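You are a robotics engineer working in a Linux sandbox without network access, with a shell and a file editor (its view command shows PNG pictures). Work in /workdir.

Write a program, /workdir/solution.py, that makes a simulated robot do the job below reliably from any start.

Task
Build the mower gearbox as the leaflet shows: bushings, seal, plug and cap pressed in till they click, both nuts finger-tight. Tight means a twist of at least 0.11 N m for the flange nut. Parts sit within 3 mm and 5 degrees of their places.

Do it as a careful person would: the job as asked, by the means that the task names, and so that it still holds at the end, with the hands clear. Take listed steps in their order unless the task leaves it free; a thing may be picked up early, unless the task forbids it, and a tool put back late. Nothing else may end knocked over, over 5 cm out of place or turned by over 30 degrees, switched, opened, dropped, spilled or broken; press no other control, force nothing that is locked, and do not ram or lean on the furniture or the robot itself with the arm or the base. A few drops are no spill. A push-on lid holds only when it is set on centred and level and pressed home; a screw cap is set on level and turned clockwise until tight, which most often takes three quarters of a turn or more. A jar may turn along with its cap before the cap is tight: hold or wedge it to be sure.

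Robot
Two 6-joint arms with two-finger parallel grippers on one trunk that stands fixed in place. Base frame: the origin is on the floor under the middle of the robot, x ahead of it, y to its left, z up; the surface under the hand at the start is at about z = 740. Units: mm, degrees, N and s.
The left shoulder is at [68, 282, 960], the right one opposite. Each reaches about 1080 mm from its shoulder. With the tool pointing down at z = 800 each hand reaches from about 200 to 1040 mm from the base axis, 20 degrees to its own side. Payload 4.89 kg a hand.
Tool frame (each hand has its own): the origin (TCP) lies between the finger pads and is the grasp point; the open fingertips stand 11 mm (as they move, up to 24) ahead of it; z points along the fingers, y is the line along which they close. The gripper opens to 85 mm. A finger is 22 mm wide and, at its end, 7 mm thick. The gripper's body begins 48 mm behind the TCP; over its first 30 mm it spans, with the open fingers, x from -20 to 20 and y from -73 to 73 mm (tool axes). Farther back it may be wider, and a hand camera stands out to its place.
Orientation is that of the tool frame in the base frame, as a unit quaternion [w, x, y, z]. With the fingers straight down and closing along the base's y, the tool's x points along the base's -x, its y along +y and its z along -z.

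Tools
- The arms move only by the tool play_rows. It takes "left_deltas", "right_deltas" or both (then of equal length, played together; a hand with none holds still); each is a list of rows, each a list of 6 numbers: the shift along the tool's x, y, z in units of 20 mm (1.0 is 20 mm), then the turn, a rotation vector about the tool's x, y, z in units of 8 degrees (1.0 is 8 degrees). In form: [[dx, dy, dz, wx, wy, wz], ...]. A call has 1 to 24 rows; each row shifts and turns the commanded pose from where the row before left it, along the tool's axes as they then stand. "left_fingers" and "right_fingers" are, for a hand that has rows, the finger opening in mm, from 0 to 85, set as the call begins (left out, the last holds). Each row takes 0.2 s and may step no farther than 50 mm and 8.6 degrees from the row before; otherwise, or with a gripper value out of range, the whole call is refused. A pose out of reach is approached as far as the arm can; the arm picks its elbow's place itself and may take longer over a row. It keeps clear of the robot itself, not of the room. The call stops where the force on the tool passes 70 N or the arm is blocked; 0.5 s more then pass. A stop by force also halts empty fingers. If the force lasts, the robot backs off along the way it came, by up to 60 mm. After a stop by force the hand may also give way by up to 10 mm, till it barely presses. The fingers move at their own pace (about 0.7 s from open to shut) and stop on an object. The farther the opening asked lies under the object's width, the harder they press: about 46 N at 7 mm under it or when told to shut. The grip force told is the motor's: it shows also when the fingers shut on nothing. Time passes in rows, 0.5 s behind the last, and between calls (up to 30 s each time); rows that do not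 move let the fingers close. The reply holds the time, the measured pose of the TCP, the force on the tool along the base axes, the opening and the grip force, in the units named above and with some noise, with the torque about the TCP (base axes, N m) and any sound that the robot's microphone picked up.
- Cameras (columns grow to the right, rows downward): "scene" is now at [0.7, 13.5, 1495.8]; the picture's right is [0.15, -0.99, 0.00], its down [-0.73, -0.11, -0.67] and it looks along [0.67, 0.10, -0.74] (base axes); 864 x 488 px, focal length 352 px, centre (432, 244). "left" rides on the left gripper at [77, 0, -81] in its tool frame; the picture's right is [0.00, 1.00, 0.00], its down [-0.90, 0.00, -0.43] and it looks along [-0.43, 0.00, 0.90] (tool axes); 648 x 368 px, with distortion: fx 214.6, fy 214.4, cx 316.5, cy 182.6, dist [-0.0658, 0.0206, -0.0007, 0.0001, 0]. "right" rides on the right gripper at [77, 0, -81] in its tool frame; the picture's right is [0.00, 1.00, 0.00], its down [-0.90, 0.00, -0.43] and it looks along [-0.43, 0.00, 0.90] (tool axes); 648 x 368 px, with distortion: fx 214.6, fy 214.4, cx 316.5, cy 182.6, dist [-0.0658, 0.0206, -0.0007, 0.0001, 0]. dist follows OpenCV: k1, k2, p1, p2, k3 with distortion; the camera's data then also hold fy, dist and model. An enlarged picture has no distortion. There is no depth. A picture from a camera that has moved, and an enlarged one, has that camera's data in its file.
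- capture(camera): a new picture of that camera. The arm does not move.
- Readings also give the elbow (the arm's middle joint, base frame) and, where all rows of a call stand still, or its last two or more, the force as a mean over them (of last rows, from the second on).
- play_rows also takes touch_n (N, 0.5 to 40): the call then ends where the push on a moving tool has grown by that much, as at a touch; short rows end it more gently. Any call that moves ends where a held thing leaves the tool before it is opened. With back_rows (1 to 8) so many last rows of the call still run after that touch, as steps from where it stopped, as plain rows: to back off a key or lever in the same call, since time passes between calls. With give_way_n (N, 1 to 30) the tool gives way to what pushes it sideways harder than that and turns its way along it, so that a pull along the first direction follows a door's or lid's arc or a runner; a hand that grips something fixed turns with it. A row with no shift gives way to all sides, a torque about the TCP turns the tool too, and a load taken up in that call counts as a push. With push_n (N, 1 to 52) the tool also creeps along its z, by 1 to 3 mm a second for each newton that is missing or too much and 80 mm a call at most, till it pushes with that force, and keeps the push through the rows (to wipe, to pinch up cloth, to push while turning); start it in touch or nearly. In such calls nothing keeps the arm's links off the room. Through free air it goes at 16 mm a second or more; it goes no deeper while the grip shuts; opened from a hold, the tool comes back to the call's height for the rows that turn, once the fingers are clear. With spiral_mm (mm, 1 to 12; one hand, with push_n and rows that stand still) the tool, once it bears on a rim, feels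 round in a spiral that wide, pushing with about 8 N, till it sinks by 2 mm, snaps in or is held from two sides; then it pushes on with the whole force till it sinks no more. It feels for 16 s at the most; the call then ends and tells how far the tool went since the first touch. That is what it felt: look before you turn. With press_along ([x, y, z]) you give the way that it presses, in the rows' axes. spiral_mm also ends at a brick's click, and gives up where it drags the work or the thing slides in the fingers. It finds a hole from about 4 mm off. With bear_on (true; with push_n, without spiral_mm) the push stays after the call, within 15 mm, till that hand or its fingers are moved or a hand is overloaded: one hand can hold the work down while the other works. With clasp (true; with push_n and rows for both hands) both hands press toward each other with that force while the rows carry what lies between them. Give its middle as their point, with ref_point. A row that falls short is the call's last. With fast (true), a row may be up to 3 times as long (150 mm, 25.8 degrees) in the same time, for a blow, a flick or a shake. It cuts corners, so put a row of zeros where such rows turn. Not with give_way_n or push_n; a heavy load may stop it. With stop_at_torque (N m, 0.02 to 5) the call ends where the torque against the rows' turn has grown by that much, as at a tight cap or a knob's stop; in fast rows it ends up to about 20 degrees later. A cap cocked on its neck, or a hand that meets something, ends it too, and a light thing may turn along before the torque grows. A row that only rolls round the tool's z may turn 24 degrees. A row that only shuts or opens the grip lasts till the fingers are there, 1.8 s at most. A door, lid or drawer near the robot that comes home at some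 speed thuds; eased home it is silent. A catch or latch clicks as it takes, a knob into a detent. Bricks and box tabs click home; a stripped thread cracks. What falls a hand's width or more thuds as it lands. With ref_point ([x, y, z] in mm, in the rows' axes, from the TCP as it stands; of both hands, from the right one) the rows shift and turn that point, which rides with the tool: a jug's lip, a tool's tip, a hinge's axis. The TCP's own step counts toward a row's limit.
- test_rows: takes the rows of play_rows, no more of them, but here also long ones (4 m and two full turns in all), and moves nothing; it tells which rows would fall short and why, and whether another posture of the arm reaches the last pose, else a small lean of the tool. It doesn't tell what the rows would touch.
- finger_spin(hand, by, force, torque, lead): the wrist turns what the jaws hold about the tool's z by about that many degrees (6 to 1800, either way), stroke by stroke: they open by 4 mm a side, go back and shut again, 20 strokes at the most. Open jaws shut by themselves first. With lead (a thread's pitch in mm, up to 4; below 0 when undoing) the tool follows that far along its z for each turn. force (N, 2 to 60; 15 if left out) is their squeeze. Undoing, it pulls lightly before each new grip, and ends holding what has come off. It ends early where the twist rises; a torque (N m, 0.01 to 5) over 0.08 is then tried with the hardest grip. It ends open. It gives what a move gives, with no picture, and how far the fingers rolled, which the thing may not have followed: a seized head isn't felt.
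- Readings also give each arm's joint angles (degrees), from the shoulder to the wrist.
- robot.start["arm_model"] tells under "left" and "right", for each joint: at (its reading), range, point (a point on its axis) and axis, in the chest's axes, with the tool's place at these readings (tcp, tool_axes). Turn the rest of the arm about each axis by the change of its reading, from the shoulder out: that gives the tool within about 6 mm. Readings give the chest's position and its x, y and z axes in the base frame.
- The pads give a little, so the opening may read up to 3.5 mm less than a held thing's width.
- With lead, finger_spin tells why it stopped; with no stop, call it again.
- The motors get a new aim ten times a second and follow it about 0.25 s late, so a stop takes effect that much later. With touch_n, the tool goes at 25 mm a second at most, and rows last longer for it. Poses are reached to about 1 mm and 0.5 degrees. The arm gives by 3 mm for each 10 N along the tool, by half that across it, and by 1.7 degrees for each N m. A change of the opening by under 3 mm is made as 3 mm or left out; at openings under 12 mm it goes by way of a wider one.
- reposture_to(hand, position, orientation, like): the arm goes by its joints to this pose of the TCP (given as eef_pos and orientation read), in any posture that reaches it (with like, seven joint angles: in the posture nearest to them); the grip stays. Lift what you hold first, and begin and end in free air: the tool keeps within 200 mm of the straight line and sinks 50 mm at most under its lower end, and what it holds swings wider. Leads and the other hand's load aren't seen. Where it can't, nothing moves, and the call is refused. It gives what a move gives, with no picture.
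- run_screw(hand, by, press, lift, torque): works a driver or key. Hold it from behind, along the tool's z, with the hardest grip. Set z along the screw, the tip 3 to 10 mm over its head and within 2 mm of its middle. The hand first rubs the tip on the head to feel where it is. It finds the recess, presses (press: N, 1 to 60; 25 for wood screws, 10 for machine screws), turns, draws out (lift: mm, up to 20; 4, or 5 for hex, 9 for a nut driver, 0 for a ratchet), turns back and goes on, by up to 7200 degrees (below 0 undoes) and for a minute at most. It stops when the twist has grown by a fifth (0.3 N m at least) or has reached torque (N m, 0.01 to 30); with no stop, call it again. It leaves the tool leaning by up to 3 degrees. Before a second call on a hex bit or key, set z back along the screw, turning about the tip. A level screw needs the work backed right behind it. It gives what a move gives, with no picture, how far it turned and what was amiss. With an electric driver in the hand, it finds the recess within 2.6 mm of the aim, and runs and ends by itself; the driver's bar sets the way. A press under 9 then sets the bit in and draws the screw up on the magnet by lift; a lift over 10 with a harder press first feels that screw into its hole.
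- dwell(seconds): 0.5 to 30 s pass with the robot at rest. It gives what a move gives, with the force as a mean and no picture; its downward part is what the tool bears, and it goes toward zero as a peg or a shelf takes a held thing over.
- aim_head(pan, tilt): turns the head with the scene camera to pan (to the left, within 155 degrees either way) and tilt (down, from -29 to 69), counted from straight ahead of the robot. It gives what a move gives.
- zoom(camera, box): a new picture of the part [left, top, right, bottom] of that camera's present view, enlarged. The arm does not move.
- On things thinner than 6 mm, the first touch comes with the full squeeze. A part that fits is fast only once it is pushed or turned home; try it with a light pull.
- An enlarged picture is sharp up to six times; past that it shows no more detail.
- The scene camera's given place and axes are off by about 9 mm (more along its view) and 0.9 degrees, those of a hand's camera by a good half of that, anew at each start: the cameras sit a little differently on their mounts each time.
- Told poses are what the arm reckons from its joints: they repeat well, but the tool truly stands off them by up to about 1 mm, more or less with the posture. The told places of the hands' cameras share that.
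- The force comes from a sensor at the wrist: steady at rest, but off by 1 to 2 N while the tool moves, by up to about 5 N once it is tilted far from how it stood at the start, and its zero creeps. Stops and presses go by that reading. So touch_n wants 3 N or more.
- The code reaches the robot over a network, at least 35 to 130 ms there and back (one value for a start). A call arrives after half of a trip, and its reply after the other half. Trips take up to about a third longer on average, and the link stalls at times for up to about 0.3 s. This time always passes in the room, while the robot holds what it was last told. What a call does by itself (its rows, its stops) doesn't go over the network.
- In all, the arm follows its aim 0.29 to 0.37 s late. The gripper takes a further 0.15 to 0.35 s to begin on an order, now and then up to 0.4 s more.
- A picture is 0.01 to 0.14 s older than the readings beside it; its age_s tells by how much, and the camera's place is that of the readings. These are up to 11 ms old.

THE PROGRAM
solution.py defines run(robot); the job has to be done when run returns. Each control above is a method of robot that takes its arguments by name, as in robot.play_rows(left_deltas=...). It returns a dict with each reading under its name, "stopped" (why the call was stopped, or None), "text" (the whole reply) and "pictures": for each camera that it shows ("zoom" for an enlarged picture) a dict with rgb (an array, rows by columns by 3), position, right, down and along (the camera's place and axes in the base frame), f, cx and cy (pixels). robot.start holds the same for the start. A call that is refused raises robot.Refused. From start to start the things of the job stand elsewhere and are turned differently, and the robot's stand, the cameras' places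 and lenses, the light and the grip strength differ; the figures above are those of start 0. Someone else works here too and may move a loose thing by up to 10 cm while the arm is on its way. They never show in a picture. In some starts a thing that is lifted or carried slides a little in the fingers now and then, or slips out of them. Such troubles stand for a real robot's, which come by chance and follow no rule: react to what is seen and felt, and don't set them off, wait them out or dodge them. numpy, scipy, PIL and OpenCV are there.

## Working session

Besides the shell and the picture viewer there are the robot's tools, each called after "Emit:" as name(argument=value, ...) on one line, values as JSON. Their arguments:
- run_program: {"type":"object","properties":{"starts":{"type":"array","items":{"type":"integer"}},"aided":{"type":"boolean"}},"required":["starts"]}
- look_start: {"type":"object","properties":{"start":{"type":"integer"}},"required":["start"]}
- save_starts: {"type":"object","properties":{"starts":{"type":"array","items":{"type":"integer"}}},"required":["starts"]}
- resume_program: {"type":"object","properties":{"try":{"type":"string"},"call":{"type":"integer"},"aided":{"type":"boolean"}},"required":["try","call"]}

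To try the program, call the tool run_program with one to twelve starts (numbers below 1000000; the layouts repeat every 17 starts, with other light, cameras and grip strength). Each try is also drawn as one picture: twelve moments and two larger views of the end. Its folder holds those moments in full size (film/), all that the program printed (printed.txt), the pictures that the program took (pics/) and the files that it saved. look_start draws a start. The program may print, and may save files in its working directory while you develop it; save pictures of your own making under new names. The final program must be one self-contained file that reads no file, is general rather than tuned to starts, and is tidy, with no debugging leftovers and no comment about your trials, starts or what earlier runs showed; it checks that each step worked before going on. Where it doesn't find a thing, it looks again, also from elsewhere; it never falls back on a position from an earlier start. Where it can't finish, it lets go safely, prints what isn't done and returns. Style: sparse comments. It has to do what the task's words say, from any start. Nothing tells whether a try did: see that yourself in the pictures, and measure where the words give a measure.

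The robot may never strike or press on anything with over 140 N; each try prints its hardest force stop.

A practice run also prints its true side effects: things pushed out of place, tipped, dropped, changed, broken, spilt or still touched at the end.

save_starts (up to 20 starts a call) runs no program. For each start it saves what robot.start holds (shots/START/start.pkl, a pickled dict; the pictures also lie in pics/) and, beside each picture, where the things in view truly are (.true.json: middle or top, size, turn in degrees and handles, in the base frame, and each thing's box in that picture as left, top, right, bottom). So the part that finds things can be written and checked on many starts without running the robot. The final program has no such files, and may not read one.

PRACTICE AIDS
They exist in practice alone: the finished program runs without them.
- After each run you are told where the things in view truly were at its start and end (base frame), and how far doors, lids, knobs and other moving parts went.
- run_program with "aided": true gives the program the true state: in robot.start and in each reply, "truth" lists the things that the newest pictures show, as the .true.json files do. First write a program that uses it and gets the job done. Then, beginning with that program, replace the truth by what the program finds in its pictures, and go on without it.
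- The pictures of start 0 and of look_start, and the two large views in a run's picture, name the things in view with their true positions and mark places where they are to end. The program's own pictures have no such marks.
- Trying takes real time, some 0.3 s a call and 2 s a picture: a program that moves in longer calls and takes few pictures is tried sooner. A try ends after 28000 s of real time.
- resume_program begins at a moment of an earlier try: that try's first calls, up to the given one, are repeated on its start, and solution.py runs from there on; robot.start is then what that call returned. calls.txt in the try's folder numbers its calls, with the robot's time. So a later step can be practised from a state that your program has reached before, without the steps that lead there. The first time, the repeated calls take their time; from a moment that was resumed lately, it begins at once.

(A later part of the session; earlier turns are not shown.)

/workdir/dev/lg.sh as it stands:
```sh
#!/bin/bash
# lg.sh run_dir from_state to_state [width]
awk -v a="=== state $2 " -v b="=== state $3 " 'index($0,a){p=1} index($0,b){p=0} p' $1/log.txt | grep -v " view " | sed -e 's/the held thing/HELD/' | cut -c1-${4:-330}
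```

Emit:
run_program(starts=[35,44,46,42,36,48,40,43,28,30,32,34], aided=true)

```text
start 35: the program ran to its end; ended at 970 s after 399 calls; force stops 0; side effects: none; picture: runs/019_start35/film.png
truly, at the start (base frame, mm): gear case middle [770.0, 197.0, 775.0], turned -8.0 degrees; input shaft middle [940.0, 239.0, 786.0], turned 115.0 degrees; idler shaft middle [875.0, 365.0, 773.0], turned -90.0 degrees; cluster gear middle [612.0, -50.0, 756.0], turned 87.0 degrees; output gear middle [918.0, 146.0, 784.0], turned 172.0 degrees; dowel pin middle [676.0, 434.0, 750.0], turned -66.0 degrees; dowel pin middle [873.0, 521.0, 750.0], turned 109.0 degrees; gear cover middle [831.0, -147.0, 762.0], turned -128.0 degrees; drive pulley middle [707.0, 342.0, 747.0], turned -56.0 degrees; bronze bushing middle [796.0, 508.0, 746.0], turned -159.0 degrees; bronze bushing middle [731.0, 74.0, 746.0], turned -107.0 degrees; bronze bushing middle [826.0, 116.0, 746.0], turned 75.0 degrees; flange nut middle [686.0, -255.0, 746.0], turned -176.0 degrees; flange nut middle [779.0, 28.0, 746.0], turned -4.0 degrees; oil seal middle [937.0, 66.0, 744.0], turned 156.0 degrees; vent plug middle [721.0, 116.0, 749.0], turned 81.0 degrees
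truly, at the end (base frame, mm): gear case middle [770.0, 199.0, 775.0], turned -7.0 degrees; input shaft middle [725.0, 205.0, 789.0], turned 97.0 degrees; idler shaft middle [763.0, 200.0, 770.0], turned -98.0 degrees; cluster gear middle [763.0, 200.0, 772.0], turned 123.0 degrees; output gear middle [801.0, 195.0, 787.0], turned -179.0 degrees; dowel pin middle [851.0, 217.0, 764.0], turned -88.0 degrees; dowel pin middle [689.0, 181.0, 764.0], turned 88.0 degrees; gear cover middle [770.0, 199.0, 786.0], turned -7.0 degrees; drive pulley middle [725.0, 205.0, 816.0], turned -83.0 degrees; bronze bushing middle [800.0, 195.0, 750.0], turned 178.0 degrees; bronze bushing middle [763.0, 200.0, 750.0], turned -70.0 degrees; flange nut middle [843.0, 161.0, 803.0], turned -169.0 degrees; flange nut middle [696.0, 237.0, 803.0], turned 9.0 degrees; oil seal middle [800.0, 195.0, 813.0], turned 161.0 degrees; vent plug middle [763.0, 200.0, 810.0], turned 163.0 degrees; push cap middle [725.0, 205.0, 831.0], turned -118.0 degrees
The gearbox is built.
troubles: []

start 44: the program ran to its end; ended at 1037 s after 403 calls; force stops 0; side effects: none; picture: runs/019_start44/film.png
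truly, at the start (base frame, mm): gear case middle [914.0, 2.0, 775.0], turned -111.0 degrees; input shaft middle [1060.0, 240.0, 786.0], turned -44.0 degrees; idler shaft middle [925.0, 215.0, 773.0], turned -90.0 degrees; cluster gear middle [625.0, -152.0, 756.0], turned -123.0 degrees; output gear middle [749.0, 175.0, 784.0], turned -32.0 degrees; dowel pin middle [825.0, -58.0, 750.0], turned 78.0 degrees; dowel pin middle [659.0, 215.0, 750.0], turned -67.0 degrees; gear cover middle [619.0, -342.0, 762.0], turned 174.0 degrees; drive pulley middle [962.0, 374.0, 747.0], turned -163.0 degrees; bronze bushing middle [699.0, -50.0, 746.0], turned 139.0 degrees; bronze bushing middle [783.0, 93.0, 746.0], turned 3.0 degrees; bronze bushing middle [743.0, 326.0, 746.0], turned 144.0 degrees; flange nut middle [731.0, -196.0, 746.0], turned 81.0 degrees; flange nut middle [939.0, -148.0, 746.0], turned -36.0 degrees; oil seal middle [765.0, 11.0, 744.0], turned 110.0 degrees; vent plug middle [805.0, -307.0, 749.0], turned -53.0 degrees
truly, at the end (base frame, mm): gear case middle [644.0, 51.0, 775.0], turned -111.0 degrees; input shaft middle [660.0, 93.0, 789.0], turned 9.0 degrees; idler shaft middle [646.0, 58.0, 770.0], turned 158.0 degrees; cluster gear middle [646.0, 58.0, 772.0], turned -70.0 degrees; output gear middle [632.0, 22.0, 787.0], turned -130.0 degrees; dowel pin middle [646.0, 134.0, 764.0], turned 176.0 degrees; dowel pin middle [641.0, -32.0, 764.0], turned -178.0 degrees; gear cover middle [644.0, 51.0, 786.0], turned -112.0 degrees; drive pulley middle [660.0, 93.0, 816.0], turned -111.0 degrees; bronze bushing middle [660.0, 93.0, 750.0], turned -167.0 degrees; bronze bushing middle [646.0, 58.0, 750.0], turned -94.0 degrees; bronze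 bushing middle [632.0, 23.0, 750.0], turned 32.0 degrees; flange nut middle [698.0, 114.0, 803.0], turned 148.0 degrees; flange nut middle [589.0, -11.0, 803.0], turned 30.0 degrees; oil seal middle [632.0, 22.0, 813.0], turned 145.0 degrees; vent plug middle [646.0, 58.0, 810.0], turned 15.0 degrees
The gearbox is built.
troubles: []

start 46: the program ran to its end; ended at 1179 s after 534 calls; force stops 0; side effects: none; picture: runs/019_start46/film.png
truly, at the start (base frame, mm): gear case middle [694.0, 74.0, 775.0], turned 82.0 degrees; input shaft middle [683.0, 342.0, 786.0], turned -167.0 degrees; idler shaft middle [925.0, 265.0, 773.0], turned -90.0 degrees; cluster gear middle [820.0, 62.0, 756.0], turned 44.0 degrees; output gear middle [962.0, 114.0, 784.0], turned 130.0 degrees; dowel pin middle [713.0, 219.0, 750.0], turned -162.0 degrees; dowel pin middle [980.0, 393.0, 750.0], turned 166.0 degrees; gear cover middle [922.0, -216.0, 762.0], turned 134.0 degrees; drive pulley middle [830.0, 423.0, 747.0], turned -13.0 degrees; bronze bushing middle [998.0, 228.0, 746.0], turned 62.0 degrees; bronze bushing middle [602.0, 48.0, 746.0], turned -163.0 degrees; bronze bushing middle [912.0, 42.0, 746.0], turned 143.0 degrees; flange nut middle [759.0, -153.0, 746.0], turned 38.0 degrees; flange nut middle [857.0, -14.0, 746.0], turned -97.0 degrees; oil seal middle [582.0, -225.0, 744.0], turned 46.0 degrees; vent plug middle [700.0, -371.0, 749.0], turned -48.0 degrees
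truly, at the end (base frame, mm): gear case middle [693.0, 74.0, 775.0], turned 81.0 degrees; input shaft middle [685.0, 29.0, 789.0], turned 100.0 degrees; idler shaft middle [692.0, 67.0, 770.0], turned 171.0 degrees; cluster gear middle [692.0, 67.0, 772.0], turned -54.0 degrees; output gear middle [698.0, 104.0, 787.0], turned 46.0 degrees; dowel pin middle [678.0, 155.0, 764.0], turned 113.0 degrees; dowel pin middle [707.0, -8.0, 764.0], turned -128.0 degrees; gear cover middle [692.0, 74.0, 786.0], turned 81.0 degrees; drive pulley middle [685.0, 30.0, 816.0], turned 40.0 degrees; bronze bushing middle [698.0, 104.0, 750.0], turned 94.0 degrees; bronze bushing middle [685.0, 29.0, 750.0], turned 128.0 degrees; bronze bushing middle [692.0, 67.0, 750.0], turned 63.0 degrees; flange nut middle [733.0, 146.0, 803.0], turned 99.0 degrees; flange nut middle [652.0, 2.0, 803.0], turned -83.0 degrees; oil seal middle [698.0, 104.0, 813.0], turned 125.0 degrees; vent plug middle [691.0, 67.0, 810.0], turned 32.0 degrees
Stopped 15 the push cap was not found
troubles: ['a move ended early: stopped in row 6 (left hand): the held thi', 'the push cap did not go in', 'the push cap did not go in', 'the push cap did not go in', 'the push cap did not go in', 'the push cap is not where it was', 'the push cap is not where it was', 'the push cap was not found', 'the push cap was not found']

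start 42: the program ran to its end; ended at 1025 s after 429 calls; force stops 0; side effects: none; picture: runs/019_start42/film.png
truly, at the start (base frame, mm): gear case middle [865.0, 212.0, 775.0], turned -3.0 degrees; input shaft middle [990.0, 301.0, 786.0], turned 70.0 degrees; idler shaft middle [925.0, 365.0, 773.0], turned -90.0 degrees; cluster gear middle [784.0, 113.0, 756.0], turned -63.0 degrees; output gear middle [671.0, 327.0, 784.0], turned -137.0 degrees; dowel pin middle [828.0, 275.0, 750.0], turned -83.0 degrees; dowel pin middle [775.0, 341.0, 750.0], turned -102.0 degrees; gear cover middle [917.0, -4.0, 762.0], turned -96.0 degrees; drive pulley middle [758.0, 447.0, 747.0], turned -140.0 degrees; bronze bushing middle [807.0, 31.0, 746.0], turned -25.0 degrees; bronze bushing middle [586.0, 437.0, 746.0], turned -74.0 degrees; flange nut middle [662.0, 256.0, 746.0], turned -133.0 degrees; flange nut middle [674.0, -105.0, 746.0], turned 90.0 degrees; oil seal middle [628.0, 23.0, 744.0], turned 7.0 degrees; vent plug middle [857.0, 140.0, 749.0], turned -32.0 degrees; push cap middle [738.0, 317.0, 746.0], turned 21.0 degrees
truly, at the end (base frame, mm): gear case middle [655.0, 182.0, 775.0], turned -3.0 degrees; input shaft middle [610.0, 185.0, 789.0], turned 43.0 degrees; idler shaft middle [648.0, 183.0, 770.0], turned -93.0 degrees; cluster gear middle [648.0, 183.0, 772.0], turned -52.0 degrees; output gear middle [686.0, 181.0, 787.0], turned -146.0 degrees; dowel pin middle [576.0, 158.0, 764.0], turned -105.0 degrees; gear cover middle [655.0, 182.0, 786.0], turned -3.0 degrees; drive pulley middle [610.0, 185.0, 816.0], turned 163.0 degrees; bronze bushing middle [610.0, 185.0, 750.0], turned -14.0 degrees; bronze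 bushing middle [648.0, 183.0, 750.0], turned -93.0 degrees; flange nut middle [579.0, 215.0, 803.0], turned 135.0 degrees; flange nut middle [732.0, 150.0, 803.0], turned 76.0 degrees; oil seal middle [686.0, 181.0, 813.0], turned 40.0 degrees; vent plug middle [648.0, 183.0, 810.0], turned -20.0 degrees; push cap middle [610.0, 185.0, 831.0], turned 18.0 degrees
The gearbox is built.
troubles: ['a move ended early: stopped in row 7 (right hand): the held th']

start 36: the program ran to its end; ended at 1020 s after 412 calls; force stops 0; side effects: none; picture: runs/019_start36/film.png
truly, at the start (base frame, mm): gear case middle [855.0, -20.0, 775.0], turned -97.0 degrees; input shaft middle [550.0, 166.0, 786.0], turned -18.0 degrees; idler shaft middle [875.0, 215.0, 773.0], turned -90.0 degrees; cluster gear middle [670.0, -135.0, 756.0], turned 32.0 degrees; output gear middle [680.0, 117.0, 784.0], turned 129.0 degrees; dowel pin middle [722.0, 213.0, 750.0], turned 7.0 degrees; dowel pin middle [773.0, 138.0, 750.0], turned -45.0 degrees; gear cover middle [823.0, -266.0, 762.0], turned 90.0 degrees; drive pulley middle [792.0, 363.0, 747.0], turned 113.0 degrees; bronze bushing middle [937.0, 218.0, 746.0], turned -78.0 degrees; bronze bushing middle [522.0, 54.0, 746.0], turned 39.0 degrees; bronze bushing middle [985.0, 271.0, 746.0], turned -138.0 degrees; flange nut middle [550.0, -288.0, 746.0], turned -126.0 degrees; flange nut middle [684.0, -274.0, 746.0], turned 21.0 degrees; oil seal middle [604.0, -209.0, 744.0], turned -17.0 degrees; vent plug middle [666.0, -1.0, 749.0], turned -105.0 degrees
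truly, at the end (base frame, mm): gear case middle [594.0, -7.0, 775.0], turned -98.0 degrees; input shaft middle [599.0, 37.0, 789.0], turned -99.0 degrees; idler shaft middle [594.0, 0.0, 770.0], turned 172.0 degrees; cluster gear middle [594.0, 0.0, 772.0], turned 97.0 degrees; output gear middle [589.0, -38.0, 787.0], turned 48.0 degrees; dowel pin middle [576.0, 74.0, 764.0], turned -91.0 degrees; dowel pin middle [611.0, -88.0, 764.0], turned -143.0 degrees; gear cover middle [594.0, -7.0, 786.0], turned -98.0 degrees; drive pulley middle [600.0, 37.0, 816.0], turned 21.0 degrees; bronze bushing middle [595.0, 0.0, 750.0], turned -125.0 degrees; bronze bushing middle [600.0, 37.0, 750.0], turned -29.0 degrees; bronze bushing middle [589.0, -38.0, 750.0], turned 169.0 degrees; flange nut middle [555.0, -81.0, 803.0], turned -80.0 degrees; flange nut middle [632.0, 66.0, 803.0], turned 105.0 degrees; oil seal middle [589.0, -38.0, 813.0], turned 48.0 degrees; vent plug middle [594.0, 0.0, 810.0], turned -23.0 degrees
The gearbox is built.
troubles: ['the bushing is not where it was']

start 48: the program ran to its end; ended at 676 s after 496 calls; force stops 0; side effects: none; picture: runs/019_start48/film.png
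truly, at the start (base frame, mm): gear case middle [825.0, 48.0, 775.0], turned -107.0 degrees; input shaft middle [644.0, 161.0, 786.0], turned -38.0 degrees; idler shaft middle [875.0, 265.0, 773.0], turned -90.0 degrees; cluster gear middle [755.0, -346.0, 756.0], turned 8.0 degrees; output gear middle [595.0, 85.0, 784.0], turned -79.0 degrees; dowel pin middle [749.0, 237.0, 750.0], turned 146.0 degrees; dowel pin middle [715.0, 268.0, 750.0], turned -56.0 degrees; gear cover middle [825.0, -202.0, 762.0], turned -69.0 degrees; drive pulley middle [771.0, 314.0, 747.0], turned 105.0 degrees; bronze bushing middle [555.0, 240.0, 746.0], turned -82.0 degrees; bronze bushing middle [639.0, 217.0, 746.0], turned 89.0 degrees; bronze bushing middle [652.0, 275.0, 746.0], turned 99.0 degrees; flange nut middle [675.0, -212.0, 746.0], turned 113.0 degrees; flange nut middle [631.0, -32.0, 746.0], turned -79.0 degrees; oil seal middle [937.0, -230.0, 744.0], turned 149.0 degrees; vent plug middle [937.0, -114.0, 749.0], turned -120.0 degrees
truly, at the end (base frame, mm): gear case middle [728.0, -9.0, 775.0], turned -107.0 degrees; input shaft middle [741.0, 35.0, 789.0], turned -137.0 degrees; idler shaft middle [730.0, -2.0, 770.0], turned 162.0 degrees; cluster gear middle [730.0, -2.0, 772.0], turned 87.0 degrees; output gear middle [719.0, -38.0, 787.0], turned -169.0 degrees; dowel pin middle [732.0, -91.0, 764.0], turned 39.0 degrees; dowel pin middle [770.0, 89.0, 745.0], turned -55.0 degrees; gear cover middle [825.0, -202.0, 762.0], turned -69.0 degrees; drive pulley middle [771.0, 314.0, 747.0], turned 105.0 degrees; bronze bushing middle [719.0, -38.0, 750.0], turned 173.0 degrees; bronze bushing middle [741.0, 35.0, 750.0], turned 28.0 degrees; bronze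 bushing middle [730.0, -2.0, 750.0], turned 38.0 degrees; flange nut middle [675.0, -212.0, 746.0], turned 113.0 degrees; flange nut middle [631.0, -32.0, 746.0], turned -79.0 degrees; oil seal middle [937.0, -230.0, 744.0], turned 149.0 degrees; push cap middle [714.0, 145.0, 746.0], turned 2.0 degrees
Stopped 8 the dowel pin cannot be got at
troubles: ['a move ended early: stopped in row 6 (right hand): the held th', 'a move ended early: stopped in row 8 (left hand): the held thi', 'the dowel pin is not where it was', 'the dowel pin is not where it was', 'the dowel pin is not where it was', 'the dowel pin was not found', 'the dowel pin cannot be got at', 'the dowel pin was not found', 'the dowel pin was not found', 'the dowel pin cannot be got at']

start 40: the program ran to its end; ended at 775 s after 510 calls; force stops 0; side effects: none; picture: runs/019_start40/film.png
truly, at the start (base frame, mm): gear case middle [425.0, 143.0, 775.0], turned 116.0 degrees; input shaft middle [787.0, 340.0, 786.0], turned -35.0 degrees; idler shaft middle [725.0, 315.0, 773.0], turned -90.0 degrees; cluster gear middle [761.0, -154.0, 756.0], turned 12.0 degrees; output gear middle [595.0, 113.0, 784.0], turned -121.0 degrees; dowel pin middle [591.0, 485.0, 750.0], turned 9.0 degrees; dowel pin middle [582.0, 250.0, 750.0], turned -167.0 degrees; gear cover middle [479.0, -206.0, 762.0], turned 54.0 degrees; drive pulley middle [467.0, 341.0, 747.0], turned -43.0 degrees; bronze bushing middle [552.0, 484.0, 746.0], turned -125.0 degrees; bronze bushing middle [638.0, -35.0, 746.0], turned 142.0 degrees; bronze bushing middle [682.0, 121.0, 746.0], turned -14.0 degrees; flange nut middle [626.0, 19.0, 746.0], turned -15.0 degrees; flange nut middle [567.0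, -1.0, 746.0], turned -144.0 degrees; oil seal middle [637.0, 137.0, 744.0], turned 88.0 degrees; vent plug middle [685.0, 162.0, 749.0], turned -4.0 degrees
truly, at the end (base frame, mm):

start 43: the program ran to its end; ended at 312 s after 199 calls; force stops 0; side effects: none; picture: runs/019_start43/film.png
truly, at the start (base frame, mm): gear case middle [700.0, -37.0, 775.0], turned 116.0 degrees; input shaft middle [733.0, 362.0, 786.0], turned 27.0 degrees; idler shaft middle [725.0, 215.0, 773.0], turned -90.0 degrees; cluster gear middle [492.0, -186.0, 756.0], turned -159.0 degrees; output gear middle [429.0, 90.0, 784.0], turned 149.0 degrees; dowel pin middle [790.0, 284.0, 750.0], turned -52.0 degrees; dowel pin middle [520.0, 155.0, 750.0], turned 166.0 degrees; gear cover middle [693.0, -240.0, 762.0], turned 30.0 degrees; drive pulley middle [589.0, 124.0, 747.0], turned 17.0 degrees; bronze bushing middle [533.0, -12.0, 746.0], turned -156.0 degrees; bronze bushing middle [444.0, -48.0, 746.0], turned 89.0 degrees; bronze bushing middle [436.0, 359.0, 746.0], turned 152.0 degrees; flange nut middle [551.0, 61.0, 746.0], turned 50.0 degrees; flange nut middle [579.0, 21.0, 746.0], turned -32.0 degrees; oil seal middle [458.0, -276.0, 744.0], turned 148.0 degrees; vent plug middle [733.0, -377.0, 749.0], turned 169.0 degrees
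truly, at the end (base frame, mm):

start 28: the program ran to its end; ended at 734 s after 443 calls; force stops 0; side effects: none; picture: runs/019_start28/film.png
truly, at the start (base frame, mm): gear case middle [527.0, 94.0, 775.0], turned -69.0 degrees; input shaft middle [817.0, 90.0, 786.0], turned 171.0 degrees; idler shaft middle [775.0, 265.0, 773.0], turned -90.0 degrees; cluster gear middle [470.0, -231.0, 756.0], turned -22.0 degrees; output gear middle [685.0, 50.0, 784.0], turned -129.0 degrees; dowel pin middle [775.0, 105.0, 750.0], turned -24.0 degrees; dowel pin middle [535.0, 249.0, 750.0], turned 114.0 degrees; gear cover middle [698.0, -168.0, 762.0], turned -5.0 degrees; drive pulley middle [517.0, 311.0, 747.0], turned 115.0 degrees; bronze bushing middle [648.0, 182.0, 746.0], turned 1.0 degrees; bronze bushing middle [579.0, 432.0, 746.0], turned 151.0 degrees; bronze bushing middle [625.0, 233.0, 746.0], turned -157.0 degrees; flange nut middle [479.0, -157.0, 746.0], turned 51.0 degrees; flange nut middle [595.0, -261.0, 746.0], turned -152.0 degrees; oil seal middle [824.0, -4.0, 744.0], turned 15.0 degrees; vent plug middle [825.0, -120.0, 749.0], turned -145.0 degrees
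truly, at the end (base frame, mm): gear case middle [527.0, 94.0, 775.0], turned -69.0 degrees; input shaft middle [591.0, 348.0, 750.0], turned 94.0 degrees; idler shaft middle [630.0, 145.0, 745.0], turned -10.0 degrees; cluster gear middle [364.0, -243.0, 760.0], turned -138.0 degrees; output gear middle [774.0, 407.0, 761.0], turned -72.0 degrees; dowel pin middle [745.0, 130.0, 745.0], turned -90.0 degrees; dowel pin middle [515.0, 249.0, 745.0], turned 90.0 degrees; gear cover middle [640.0, -25.0, 763.0], turned 27.0 degrees; drive pulley middle [546.0, 250.0, 752.0], turned 143.0 degrees; bronze bushing middle [450.0, -258.0, 746.0], turned -35.0 degrees; bronze bushing middle [626.0, 58.0, 746.0], turned -52.0 degrees; bronze bushing middle [656.0, 289.0, 749.0], turned 4.0 degrees; flange nut middle [479.0, -157.0, 746.0], turned 51.0 degrees; flange nut middle [592.0, -235.0, 748.0], turned -137.0 degrees; oil seal middle [618.0, -164.0, 752.0], turned -141.0 degrees; vent plug middle [690.0, -87.0, 748.0], turned 176.0 degrees

start 30: the program ran to its end; ended at 571 s after 380 calls; force stops 0; side effects: gb cluster was dropped, not set down; gb pulley was dropped, not set down; gb output was dropped, not set down; gb cover was dropped, not set down; picture: runs/019_start30/film.png
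truly, at the start (base frame, mm): gear case middle [534.0, 37.0, 775.0], turned -162.0 degrees; input shaft middle [522.0, 311.0, 786.0], turned 57.0 degrees; idler shaft middle [775.0, 365.0, 773.0], turned -90.0 degrees; cluster gear middle [656.0, 225.0, 756.0], turned 139.0 degrees; output gear middle [683.0, 332.0, 784.0], turned 7.0 degrees; dowel pin middle [587.0, 521.0, 750.0], turned -10.0 degrees; dowel pin middle [796.0, 78.0, 750.0], turned 24.0 degrees; gear cover middle [777.0, -48.0, 762.0], turned -80.0 degrees; drive pulley middle [807.0, 232.0, 747.0], turned -159.0 degrees; bronze bushing middle [555.0, 427.0, 746.0], turned 130.0 degrees; bronze bushing middle [690.0, 130.0, 746.0], turned 56.0 degrees; bronze bushing middle [659.0, 509.0, 746.0], turned -177.0 degrees; flange nut middle [751.0, 126.0, 746.0], turned -68.0 degrees; flange nut middle [614.0, -73.0, 746.0], turned 95.0 degrees; oil seal middle [572.0, -119.0, 744.0], turned -29.0 degrees; vent plug middle [676.0, 21.0, 749.0], turned -35.0 degrees
truly, at the end (base frame, mm): gear case middle [533.0, 38.0, 775.0], turned -161.0 degrees; input shaft middle [499.0, 42.0, 767.0], turned 0.0 degrees; idler shaft middle [694.0, 494.0, 745.0], turned -159.0 degrees; cluster gear middle [443.0, 366.0, 756.0], turned 56.0 degrees; output gear middle [650.0, 439.0, 773.0], turned 18.0 degrees; dowel pin middle [612.0, 168.0, 745.0], turned -82.0 degrees; dowel pin middle [564.0, 535.0, 745.0], turned 80.0 degrees; gear cover middle [705.0, -48.0, 763.0], turned -26.0 degrees; drive pulley middle [514.0, 293.0, 764.0], turned -91.0 degrees; bronze bushing middle [848.0, 38.0, 749.0], turned 172.0 degrees; bronze bushing middle [717.0, 5.0, 746.0], turned 16.0 degrees; bronze bushing middle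 [678.0, 386.0, 749.0], turned 71.0 degrees; flange nut middle [532.0, 207.0, 748.0], turned 3.0 degrees; flange nut middle [614.0, -73.0, 746.0], turned 95.0 degrees; oil seal middle [572.0, -119.0, 744.0], turned -29.0 degrees; vent plug middle [711.0, 246.0, 748.0], turned 164.0 degrees

start 32: the program ran to its end; ended at 667 s after 425 calls; force stops 0; side effects: gb pulley was dropped, not set down; gb cover was dropped, not set down; gb cluster was dropped, not set down; picture: runs/019_start32/film.png
truly, at the start (base frame, mm): gear case middle [584.0, -87.0, 775.0], turned -173.0 degrees; input shaft middle [912.0, 208.0, 786.0], turned 17.0 degrees; idler shaft middle [825.0, 165.0, 773.0], turned -90.0 degrees; cluster gear middle [831.0, -206.0, 756.0], turned 5.0 degrees; output gear middle [722.0, 108.0, 784.0], turned 143.0 degrees; dowel pin middle [811.0, -50.0, 750.0], turned -61.0 degrees; dowel pin middle [865.0, -18.0, 750.0], turned 131.0 degrees; gear cover middle [807.0, -365.0, 762.0], turned 98.0 degrees; drive pulley middle [562.0, 95.0, 747.0], turned 85.0 degrees; bronze bushing middle [879.0, 59.0, 746.0], turned 77.0 degrees; bronze bushing middle [747.0, -98.0, 746.0], turned 83.0 degrees; bronze bushing middle [680.0, 213.0, 746.0], turned -81.0 degrees; flange nut middle [711.0, -11.0, 746.0], turned -146.0 degrees; flange nut middle [858.0, -114.0, 746.0], turned 9.0 degrees; oil seal middle [649.0, -336.0, 744.0], turned -66.0 degrees; vent plug middle [708.0, -367.0, 749.0], turned -2.0 degrees
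truly, at the end (base frame, mm):

start 34: the program ran to its end; ended at 580 s after 367 calls; force stops 0; side effects: none; picture: runs/019_start34/film.png
truly, at the start (base frame, mm): gear case middle [576.0, 249.0, 775.0], turned -85.0 degrees; input shaft middle [821.0, 218.0, 786.0], turned -161.0 degrees; idler shaft middle [825.0, 365.0, 773.0], turned -90.0 degrees; cluster gear middle [756.0, -200.0, 756.0], turned 165.0 degrees; output gear middle [825.0, 307.0, 790.0], turned -90.0 degrees; dowel pin middle [826.0, 525.0, 750.0], turned 39.0 degrees; dowel pin middle [705.0, 334.0, 750.0], turned -40.0 degrees; gear cover middle [811.0, -14.0, 762.0], turned 115.0 degrees; drive pulley middle [659.0, 539.0, 747.0], turned -35.0 degrees; bronze bushing middle [676.0, 283.0, 746.0], turned 116.0 degrees; bronze bushing middle [796.0, 163.0, 746.0], turned -30.0 degrees; bronze bushing middle [667.0, 409.0, 746.0], turned -155.0 degrees; flange nut middle [706.0, 196.0, 746.0], turned -11.0 degrees; flange nut middle [576.0, -153.0, 746.0], turned 65.0 degrees; oil seal middle [636.0, -36.0, 744.0], turned -114.0 degrees; vent plug middle [502.0, -55.0, 749.0], turned 111.0 degrees
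truly, at the end (base frame, mm):
```

```bash
cd /workdir; for s in 40 43 28 30 32 34; do echo "== $s"; grep -E "^DROP|TROUBLE|Error" runs/019_start$s/log.txt | sed -E "s/'name': '[a-z ]+', //; s/'box': \[[^]]*\]//; s/'size': //; s/'centre': //; s/'foot_top_z': //; s/\.0//g" | cut -c1-170; done
```

```text
== 40
DROP input shaft tilt=0 real=False at=[558. 316.] {[570, 423, 750], [27, 27, 91], 'yaw': -2, 'tilt': 99, [725, 775]}
DROP cover tilt=0 real=False at=[ 570. -128.] {[551, -92, 763], [175, 76, 45], 'yaw': 16, 'tilt': 0, [740, 785]}
DROP cover tilt=0 real=False at=[ 594. -176.] {[610, -95, 763], [175, 76, 45], 'yaw': -5, 'tilt': 0, [740, 785]}
DROP bushing tilt=0 real=False at=[726.   4.] {[695, 49, 746], [22, 22, 12], 'yaw': 48, 'tilt': 180, [740, 752]}
DROP flange nut tilt=0 real=False at=[ 498. -176.] {[494, -189, 746], [18, 18, 12], 'yaw': -8, 'tilt': 0, [740, 752]}
DROP flange nut tilt=0 real=False at=[ 594. -248.] {[622, -250, 746], [18, 18, 12], 'yaw': -27, 'tilt': 0, [740, 752]}
DROP flange nut tilt=70 real=False at=[498.  16.] {[533, 37, 746], [18, 18, 12], 'yaw': 2, 'tilt': 0, [740, 752]}
DROP flange nut tilt=70 real=False at=[ 534. -260.] {[568, -241, 746], [18, 18, 12], 'yaw': 39, 'tilt': 0, [740, 752]}
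DROP bushing tilt=0 real=False at=[522. 160.] {[524, 99, 746], [22, 22, 12], 'yaw': -131, 'tilt': 0, [740, 752]}
DROP bushing tilt=0 real=False at=[486. 424.] {[467, 497, 746], [22, 22, 12], 'yaw': -116, 'tilt': 0, [740, 752]}
DROP bushing tilt=70 real=False at=[498. 268.] {[468, 269, 746], [22, 22, 12], 'yaw': -150, 'tilt': 0, [740, 752]}
DROP bushing tilt=70 real=False at=[486. 244.] {[423, 253, 746], [22, 22, 12], 'yaw': -46, 'tilt': 180, [740, 752]}
DROP oil seal tilt=0 real=False at=[642.  40.] {[684, 68, 744], [24, 24, 8], 'yaw': 49, 'tilt': 0, [740, 748]}
DROP oil seal tilt=0 real=False at=[678.  64.] {[723, -49, 752], [24, 24, 8], 'yaw': -43, 'tilt': 90, [736, 768]}
DROP push cap tilt=0 real=False at=[750. 136.] None
DROP output gear tilt=0 real=False at=[582.  88.] {[696, 138, 761], [55, 55, 88], 'yaw': -42, 'tilt': 113, [708, 814]}
DROP dowel pin tilt=0 real=False at=[582. 148.] {[561, 156, 745], [10, 10, 21], 'yaw': -133, 'tilt': 90, [738, 752]}
DROP bushing tilt=0 real=False at=[570.  88.] {[699, 50, 746], [22, 22, 12], 'yaw': 47, 'tilt': 180, [740, 752]}
DROP cluster gear tilt=0 real=False at=[ 738. -188.] {[735, -189, 756], [55, 55, 32], 'yaw': -6, 'tilt': 0, [740, 772]}
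DROP cluster gear tilt=0 real=False at=[510.  16.] {[469, 53, 759], [55, 55, 32], 'yaw': 57, 'tilt': 123, [723, 796]}
DROP dowel pin tilt=0 real=False at=[ 486. -224.] {[516, -312, 745], [10, 10, 21], 'yaw': -156, 'tilt': 90, [739, 751]}
DROP flange nut tilt=0 real=False at=[ 498. -200.] {[479, -203, 746], [18, 18, 12], 'yaw': 158, 'tilt': 0, [740, 752]}
DROP flange nut tilt=0 real=False at=[ 498. -260.] {[501, -255, 746], [18, 18, 12], 'yaw': 143, 'tilt': 0, [740, 752]}
DROP flange nut tilt=95 real=False at=[ 510. -212.] {[528, -172, 746], [18, 18, 12], 'yaw': -103, 'tilt': 0, [740, 752]}
DROP flange nut tilt=95 real=False at=[ 486. -260.] {[567, -269, 746], [18, 18, 12], 'yaw': -62, 'tilt': 0, [740, 752]}
DROP idler shaft tilt=0 real=False at=[510. 460.] {[520, 512, 745], [10, 10, 55], 'yaw': -9, 'tilt': 90, [738, 752]}
DROP pulley tilt=0 real=False at=[642.   4.] {[627, -15, 747], [48, 48, 15], 'yaw': -80, 'tilt': 0, [740, 755]}
DROP pulley tilt=0 real=False at=[570.   4.] {[584, 4, 747], [48, 48, 15], 'yaw': -15, 'tilt': 0, [740, 755]}
      TROUBLE a move ended early: stopped in row 17 (left hand): the arm was blocked (hand on something outside); the commanded pose is now the measured one
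DROP pulley tilt=115 real=True at=[583.4 496. ] None
== 43
DROP vent plug tilt=0 real=False at=[486.  28.] {[541, 13, 749], [16, 16, 18], 'yaw': -52, 'tilt': 180, [740, 758]}
DROP push cap tilt=0 real=False at=[510. -92.] None
DROP cover tilt=0 real=False at=[ 738. -284.] {[735, -339, 763], [175, 76, 45], 'yaw': 8, 'tilt': 0, [740, 785]}
DROP cover tilt=0 real=False at=[ 618. -236.] {[595, -241, 768], [175, 76, 45], 'yaw': 1, 'tilt': 3, [740, 795]}
DROP cluster gear tilt=0 real=False at=[534. 184.] {[606, 230, 756], [55, 55, 32], 'yaw': -65, 'tilt': 0, [740, 772]}
DROP oil seal tilt=0 real=False at=[ 750. -236.] None
DROP bushing tilt=0 real=False at=[ 762. -200.] None
DROP flange nut tilt=0 real=False at=[486. 208.] None
== 28
DROP oil seal tilt=0 real=False at=[630. 112.] {[653, 115, 744], [24, 24, 8], 'yaw': 9, 'tilt': 0, [740, 748]}
DROP oil seal tilt=0 real=False at=[498. -80.] {[486, -80, 744], [24, 24, 8], 'yaw': -30, 'tilt': 0, [740, 748]}
DROP oil seal tilt=95 real=False at=[ 510. -140.] {[618, -164, 752], [24, 24, 8], 'yaw': -144, 'tilt': 90, [737, 767]}
DROP push cap tilt=0 real=False at=[750. -20.] None
DROP flange nut tilt=0 real=False at=[ 618. -272.] {[592, -235, 748], [18, 18, 12], 'yaw': -137, 'tilt': 101, [735, 761]}
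DROP dowel pin tilt=0 real=False at=[738. 124.] {[719, 115, 745], [10, 10, 21], 'yaw': -15, 'tilt': 90, [739, 751]}
DROP output gear tilt=0 real=False at=[606. 328.] {[774, 407, 761], [55, 55, 88], 'yaw': -72, 'tilt': 113, [709, 814]}
DROP bushing tilt=0 real=False at=[666.  -8.] {[626, 58, 746], [22, 22, 12], 'yaw': -52, 'tilt': 180, [740, 752]}
DROP idler shaft tilt=0 real=False at=[690.  64.] {[630, 145, 745], [10, 10, 55], 'yaw': -10, 'tilt': 90, [739, 751]}
DROP cover tilt=0 real=False at=[654. -80.] {[649, -52, 763], [175, 76, 45], 'yaw': 26, 'tilt': 0, [740, 785]}
DROP cover tilt=0 real=False at=[618. -92.] {[640, -25, 763], [175, 76, 45], 'yaw': 27, 'tilt': 0, [740, 785]}
DROP bushing tilt=0 real=False at=[606. 376.] {[656, 289, 749], [22, 22, 12], 'yaw': 4, 'tilt': 67, [733, 765]}
DROP cluster gear tilt=0 real=False at=[ 510. -224.] {[510, -221, 756], [55, 55, 32], 'yaw': -6, 'tilt': 0, [740, 772]}
DROP cluster gear tilt=0 real=False at=[750. -92.] {[745, -95, 756], [55, 55, 32], 'yaw': -1, 'tilt': 0, [740, 772]}
      TROUBLE a move ended early: stopped in row 17 (right hand): the arm was blocked (hand on something outside); the commanded pose is now the measured one
DROP cluster gear tilt=115 real=True at=[ 538.  -224.3] {[364, -243, 760], [55, 55, 32], 'yaw': -138, 'tilt': 122, [722, 798]}
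DROP pulley tilt=0 real=False at=[558. 412.] {[565, 383, 747], [48, 48, 15], 'yaw': 157, 'tilt': 0, [740, 755]}
DROP pulley tilt=0 real=False at=[594. 376.] {[581, 385, 747], [48, 48, 15], 'yaw': 156, 'tilt': 0, [740, 755]}
DROP pulley tilt=95 real=False at=[606. 244.] {[546, 250, 752], [48, 48, 15], 'yaw': 143, 'tilt': 13, [738, 767]}
DROP vent plug tilt=0 real=False at=[ 678. -176.] {[690, -87, 748], [16, 16, 18], 'yaw': 176, 'tilt': 90, [737, 759]}
DROP bushing tilt=0 real=False at=[546. 364.] {[569, 364, 746], [22, 22, 12], 'yaw': -10, 'tilt': 0, [740, 752]}
DROP bushing tilt=0 real=False at=[690. 124.] {[751, 13, 746], [22, 22, 12], 'yaw': -45, 'tilt': 0, [740, 752]}
      TROUBLE a move ended early: stopped in row 17 (right hand): the arm was blocked (hand on something outside); the commanded pose is now the measured one
DROP bushing tilt=115 real=True at=[ 538.3 -271.7] {[498, -273, 746], [22, 22, 12], 'yaw': -111, 'tilt': 0, [740, 752]}
      TROUBLE a move ended early: stopped in row 17 (right hand): the arm was blocked; the commanded pose is now the measured one
DROP bushing tilt=115 real=True at=[ 523.2 -248.1] {[450, -258, 746], [22, 22, 12], 'yaw': -35, 'tilt': 180, [740, 752]}
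IndexError: list index out of range
DROP input shaft tilt=0 real=False at=[546. 328.] {[591, 348, 750], [27, 27, 91], 'yaw': 94, 'tilt': 99, [725, 775]}
== 30
DROP flange nut tilt=0 real=False at=[498. 232.] {[532, 207, 748], [18, 18, 12], 'yaw': 3, 'tilt': 101, [735, 761]}
DROP vent plug tilt=0 real=False at=[750. 160.] {[725, 246, 748], [16, 16, 18], 'yaw': 48, 'tilt': 68, [735, 760]}
DROP output gear tilt=0 real=False at=[642. 376.] {[650, 439, 773], [55, 55, 88], 'yaw': 18, 'tilt': 47, [715, 830]}
DROP cover tilt=0 real=False at=[714.  16.] {[716, 19, 763], [175, 76, 45], 'yaw': -20, 'tilt': 0, [740, 785]}
DROP cover tilt=0 real=False at=[726. -20.] {[705, -48, 763], [175, 76, 45], 'yaw': -26, 'tilt': 0, [740, 785]}
DROP bushing tilt=0 real=False at=[630. 364.] {[637, 365, 749], [22, 22, 12], 'yaw': -165, 'tilt': 67, [733, 766]}
DROP idler shaft tilt=0 real=False at=[678. 508.] {[694, 494, 745], [10, 10, 55], 'yaw': -159, 'tilt': 90, [740, 750]}
DROP bushing tilt=0 real=False at=[702.  64.] {[848, 38, 749], [22, 22, 12], 'yaw': 172, 'tilt': 67, [734, 765]}
DROP bushing tilt=0 real=False at=[786. 136.] {[780, 193, 746], [22, 22, 12], 'yaw': 83, 'tilt': 0, [740, 752]}
DROP bushing tilt=0 real=False at=[786. 148.] {[717, 5, 746], [22, 22, 12], 'yaw': 16, 'tilt': 0, [740, 752]}
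IndexError: list index out of range
DROP push cap tilt=0 real=False at=[606. 160.] None
DROP dowel pin tilt=0 real=False at=[606. 160.] {[612, 168, 745], [10, 10, 21], 'yaw': -82, 'tilt': 90, [738, 752]}
DROP input shaft tilt=0 real=False at=[486. 124.] {[499, 42, 767], [27, 27, 91], 'yaw': 0, 'tilt': 105, [736, 797]}
DROP dowel pin tilt=0 real=False at=[606. 520.] {[564, 535, 745], [10, 10, 21], 'yaw': 80, 'tilt': 90, [738, 752]}
DROP pulley tilt=0 real=False at=[546. 340.] {[567, 362, 747], [48, 48, 15], 'yaw': -136, 'tilt': 0, [740, 755]}
DROP pulley tilt=0 real=False at=[594. 328.] {[612, 332, 747], [48, 48, 15], 'yaw': -152, 'tilt': 0, [740, 755]}
DROP pulley tilt=95 real=False at=[534. 292.] {[514, 293, 764], [48, 48, 15], 'yaw': -91, 'tilt': 90, [735, 793]}
DROP cluster gear tilt=0 real=False at=[618. 292.] {[611, 276, 756], [55, 55, 32], 'yaw': 137, 'tilt': 0, [740, 772]}
DROP cluster gear tilt=0 real=False at=[666. 124.] {[675, 147, 756], [55, 55, 32], 'yaw': 123, 'tilt': 0, [740, 772]}
DROP cluster gear tilt=70 real=False at=[558. 388.] {[443, 366, 756], [55, 55, 32], 'yaw': 56, 'tilt': 180, [740, 772]}
== 32
DROP pulley tilt=0 real=False at=[606. 148.] {[640, 135, 747], [48, 48, 15], 'yaw': 97, 'tilt': 0, [740, 755]}
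DROP pulley tilt=0 real=False at=[666.  28.] {[669, 40, 747], [48, 48, 15], 'yaw': 79, 'tilt': 0, [740, 755]}
DROP pulley tilt=95 real=False at=[606. 100.] {[498, 136, 747], [48, 48, 15], 'yaw': 48, 'tilt': 0, [740, 755]}
DROP pulley tilt=95 real=False at=[546.  40.] {[450, 85, 747], [48, 48, 15], 'yaw': 37, 'tilt': 0, [740, 755]}
DROP idler shaft tilt=0 real=False at=[630.  28.] {[602, 0, 745], [10, 10, 55], 'yaw': -48, 'tilt': 90, [739, 751]}
DROP oil seal tilt=0 real=False at=[ 642. -248.] {[646, -234, 752], [24, 24, 8], 'yaw': -76, 'tilt': 90, [737, 767]}
DROP input shaft tilt=0 real=False at=[546.  88.] {[450, 175, 750], [27, 27, 91], 'yaw': 54, 'tilt': 99, [724, 776]}
DROP flange nut tilt=0 real=False at=[642. 100.] {[641, 106, 746], [18, 18, 12], 'yaw': 38, 'tilt': 0, [740, 752]}
DROP flange nut tilt=0 real=False at=[546.  64.] {[545, 59, 746], [18, 18, 12], 'yaw': 5, 'tilt': 0, [740, 752]}
DROP flange nut tilt=70 real=False at=[534.  40.] {[523, -15, 748], [18, 18, 12], 'yaw': -42, 'tilt': 101, [735, 761]}
DROP vent plug tilt=0 real=False at=[ 714. -380.] {[754, -211, 748], [16, 16, 18], 'yaw': -13, 'tilt': 90, [740, 756]}
DROP cover tilt=0 real=False at=[ 822. -392.] {[849, -422, 763], [175, 76, 45], 'yaw': 177, 'tilt': 0, [740, 785]}
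DROP cover tilt=0 real=False at=[ 822. -368.] {[838, -336, 763], [175, 76, 45], 'yaw': 169, 'tilt': 0, [740, 785]}
DROP dowel pin tilt=0 real=False at=[ 690. -368.] {[738, -371, 745], [10, 10, 21], 'yaw': 89, 'tilt': 90, [739, 751]}
DROP cluster gear tilt=0 real=False at=[582.  88.] {[547, 75, 756], [55, 55, 32], 'yaw': 49, 'tilt': 0, [740, 772]}
DROP cluster gear tilt=0 real=False at=[ 822. -428.] {[817, -427, 756], [55, 55, 32], 'yaw': 3, 'tilt': 0, [740, 772]}
      TROUBLE a move ended early: stopped in row 17 (right hand): the arm was blocked (hand on something outside); the commanded pose is now the measured one
DROP cluster gear tilt=115 real=True at=[ 598.5 -292.7] {[540, -292, 756], [55, 55, 32], 'yaw': 15, 'tilt': 0, [740, 772]}
      TROUBLE a move ended early: stopped in row 17 (right hand): the arm was blocked (hand on something outside); the commanded pose is now the measured one
DROP cluster gear tilt=115 real=True at=[ 605.1 -306.2] {[546, -305, 756], [55, 55, 32], 'yaw': 13, 'tilt': 0, [740, 772]}
DROP bushing tilt=0 real=False at=[546.  88.] None
DROP flange nut tilt=0 real=False at=[570. 124.] None
DROP dowel pin tilt=0 real=False at=[738.   4.] None
DROP bushing tilt=0 real=False at=[618. 172.] None
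DROP output gear tilt=0 real=False at=[666. 160.] None
DROP push cap tilt=0 real=False at=[ 714. -176.] None
DROP bushing tilt=0 real=False at=[ 822. -188.] None
== 34
      TROUBLE a move ended early: stopped in row 4 (left hand): the held thing left the tool; the commanded pose is now the measured one
DROP idler shaft tilt=0 real=True at=[825.2 366.6] {[825, 365, 773], [10, 10, 55], 'yaw': -91, 'tilt': 0, [746, 801]}
DROP dowel pin tilt=0 real=False at=[642.  52.] {[670, 119, 745], [10, 10, 21], 'yaw': -24, 'tilt': 90, [739, 751]}
DROP push cap tilt=0 real=False at=[522.  28.] None
DROP vent plug tilt=0 real=False at=[726. 124.] {[686, 83, 748], [16, 16, 18], 'yaw': 143, 'tilt': 90, [739, 757]}
DROP flange nut tilt=0 real=False at=[486. 148.] {[491, 167, 746], [18, 18, 12], 'yaw': 86, 'tilt': 0, [740, 752]}
DROP flange nut tilt=0 real=False at=[606. 460.] {[588, 469, 746], [18, 18, 12], 'yaw': 162, 'tilt': 0, [740, 752]}
DROP flange nut tilt=95 real=False at=[486. 232.] {[524, 268, 748], [18, 18, 12], 'yaw': 119, 'tilt': 101, [738, 758]}
      TROUBLE a move ended early: stopped in row 5 (left hand): the held thing left the tool; the commanded pose is now the measured one
DROP output gear tilt=0 real=True at=[813.8 285.4] {[820, 185, 761], [55, 55, 88], 'yaw': 59, 'tilt': 113, [708, 814]}
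DROP bushing tilt=0 real=False at=[558. 424.] {[515, 447, 746], [22, 22, 12], 'yaw': -97, 'tilt': 180, [740, 752]}
DROP cover tilt=0 real=False at=[ 582. -128.] {[646, -111, 767], [175, 76, 45], 'yaw': 119, 'tilt': 3, [740, 794]}
DROP cover tilt=0 real=False at=[ 582. -128.] {[596, -146, 763], [175, 76, 45], 'yaw': 137, 'tilt': 0, [740, 785]}
DROP cluster gear tilt=0 real=False at=[702. -68.] {[705, -64, 756], [55, 55, 32], 'yaw': 154, 'tilt': 0, [740, 772]}
DROP cluster gear tilt=0 real=False at=[702. -68.] {[721, -66, 756], [55, 55, 32], 'yaw': 154, 'tilt': 0, [740, 772]}
DROP cluster gear tilt=70 real=False at=[510. -32.] {[430, -75, 756], [55, 55, 32], 'yaw': 162, 'tilt': 0, [740, 772]}
DROP cluster gear tilt=70 real=False at=[486. -32.] None
DROP bushing tilt=0 real=False at=[510. 388.] None
DROP oil seal tilt=0 real=False at=[486. 232.] None
DROP bushing tilt=0 real=False at=[702. -20.] None
DROP pulley tilt=0 real=False at=[606. 460.] None
DROP flange nut tilt=0 real=False at=[558. 412.] None
      TROUBLE a move ended early: stopped in row 16 (left hand): the held thing left the tool; the commanded pose is now the measured one
DROP dowel pin tilt=0 real=True at=[713.9 179. ] None
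```

```bash
cd /workdir; cat dev/lf.sh; grep -n -A40 "state 15" runs/019_start46/log.txt | cut -c1-230 | head -70
```

```text
#!/bin/bash
/workdir/dev/lg.sh $1 $2 $3 999 | grep -v -E "^#[0-9]+ t=[0-9.]+ r=[0-9]+  (left|right)=[0-9]+ (right=[0-9]+ )?(left_fingers=[0-9.]+ |right_fingers=[0-9.]+ )?\[.*w[0-9.]+ $" | grep -v -E "^      (mem|second|inspect|gripped|plan) " | sed -e 's/; the commanded pose is now the measured one//; s/press_along=\[[^]]*\]/along/; s/ by=1800 force=20 torque=0.2 lead=1.2//; s/ r=[0-9]*//; s/the twist at the wrist rose to the torque asked for/TORQUE/; s/tool went since the first touch/went/; s/stopped in row \([0-9]*\) ([a-z]* hand)/row \1/' | cut -c1-${4:-230}
609:=== state 15 at call 365
610-      mem 292 cpu 47.44
611-      plan push cap left 13.16 345.00 0 36 [788.   151.26 740.13]
612-#366 t=928.9 r=5008  left=12 left_fingers=36.0 [860.8, 127.5, 906.9] F[-0.8, 0.5, 0.5] w35.9 
613-      inspect push cap 0.98 [0.67 0.38 0.96] 0.00
614-      view 112 inspect
615-#368 t=931.5 r=5014  left=9 [788.0, 151.9, 784.8] F[-0.1, 0.4, 0.9] w35.9 
616-      second 0.85 [ 0.02 -0.14 -0.16]
617-      view 113 second
618-#370 t=933.6 r=5019  touch_n=10 left=6 [788.2, 151.9, 767.3] F[0.2, -0.2, 0.8] w35.9 
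619-      lower -0.29 [ 0.52  0.13  0.29  0.21 -0.14 -0.3 ]
620-#371 t=935.5 r=5025  left=2 left_fingers=8.0 [788.3, 151.9, 767.4] F[0.3, 0.1, 0.4] w17.8 
621-      gripped 17.80 38.50 [0.3, 0.1, 0.4] [ 0.42  0.16  0.19  0.21 -0.14  0.17]
622-      learn push cap 0.72 [ 0.04  0.33 -0.34 -0.08 -0.02  0.02]
623-      view 114 learn
624-#373 t=937.6 r=5034  left=17 [779.9, 141.5, 885.0] F[0.2, 0.3, 0.1] w8.1 stopped in row 6 (left hand): the held thing left the tool; the commanded pose is now the measured one
625-      TROUBLE a move ended early: stopped in row 6 (left hand): the held thing left the tool; the commanded pose is now the measured one
626-      dropped push cap [780.21 141.27 858.69]
627-#374 t=939.1 r=5039  left=4 [822.7, 66.6, 988.0] F[0.4, 0.5, -0.5] w8.1 
628-#376 t=940.9 r=5045  left=5 [822.9, 206.5, 987.9] F[0.1, 0.0, 0.1] w8.1 
629-      stock [('push cap', [861.0, 129.0, 741.0])] of 1
630-      plan push cap left 11.53 0.00 0 36 [861.21 129.27 741.1 ]
631-#378 t=943.1 r=5053  left=5 left_fingers=36.0 [916.7, 132.4, 917.0] F[-0.6, 0.1, -0.2] w35.9 
632-      inspect push cap 0.61 [-0.61  0.95  0.06] 0.00
633-      view 115 inspect
634-#380 t=945.8 r=5062  left=9 [860.0, 130.3, 785.9] F[0.2, 0.2, 0.4] w35.9 
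635-      second 0.59 [-1.04 -0.07 -0.14]
636-      view 116 second
637-#382 t=947.8 r=5070  touch_n=10 left=6 [860.2, 130.2, 767.4] F[0.3, 0.8, 0.3] w35.9 
638-      lower -0.26 [ 0.41 -0.02  0.26 -0.11  0.11  0.  ]
639-#383 t=949.5 r=5076  left=2 left_fingers=8.0 [860.2, 130.2, 767.5] F[0.3, 0.6, 0.7] w17.8 
640-      gripped 17.80 39.00 [0.3, 0.6, 0.7] [ 0.41 -0.02  0.16 -0.11  0.11  0.  ]
641-      learn push cap 0.62 [-0.22  0.3  -1.31 -0.23 -0.07 -0.04]
642-      view 117 learn
643-#385 t=954.5 r=5101  left=19 [686.3, 40.8, 885.1] F[0.3, 0.2, 0.1] w17.8 
644-      load push cap 0.58 [ 0.   -0.   -0.06  0.01 -0.   -0.  ] 0.03 [-0.92 -0.09  0.74  0.    2.17  0.  ]
645-      view 118 load
646-      slide 0.00 -0.06 -0.00 0.00
647-      case 0.79 [-0.08 -0.08 -0.13 -0.    0.   -0.05] [692.44  73.48 764.97]
648-      view 119 case
649-#388 t=956.6 r=5113  left=4 [684.7, 30.1, 879.9] F[-0.2, 0.2, 0.4] w17.8 
```

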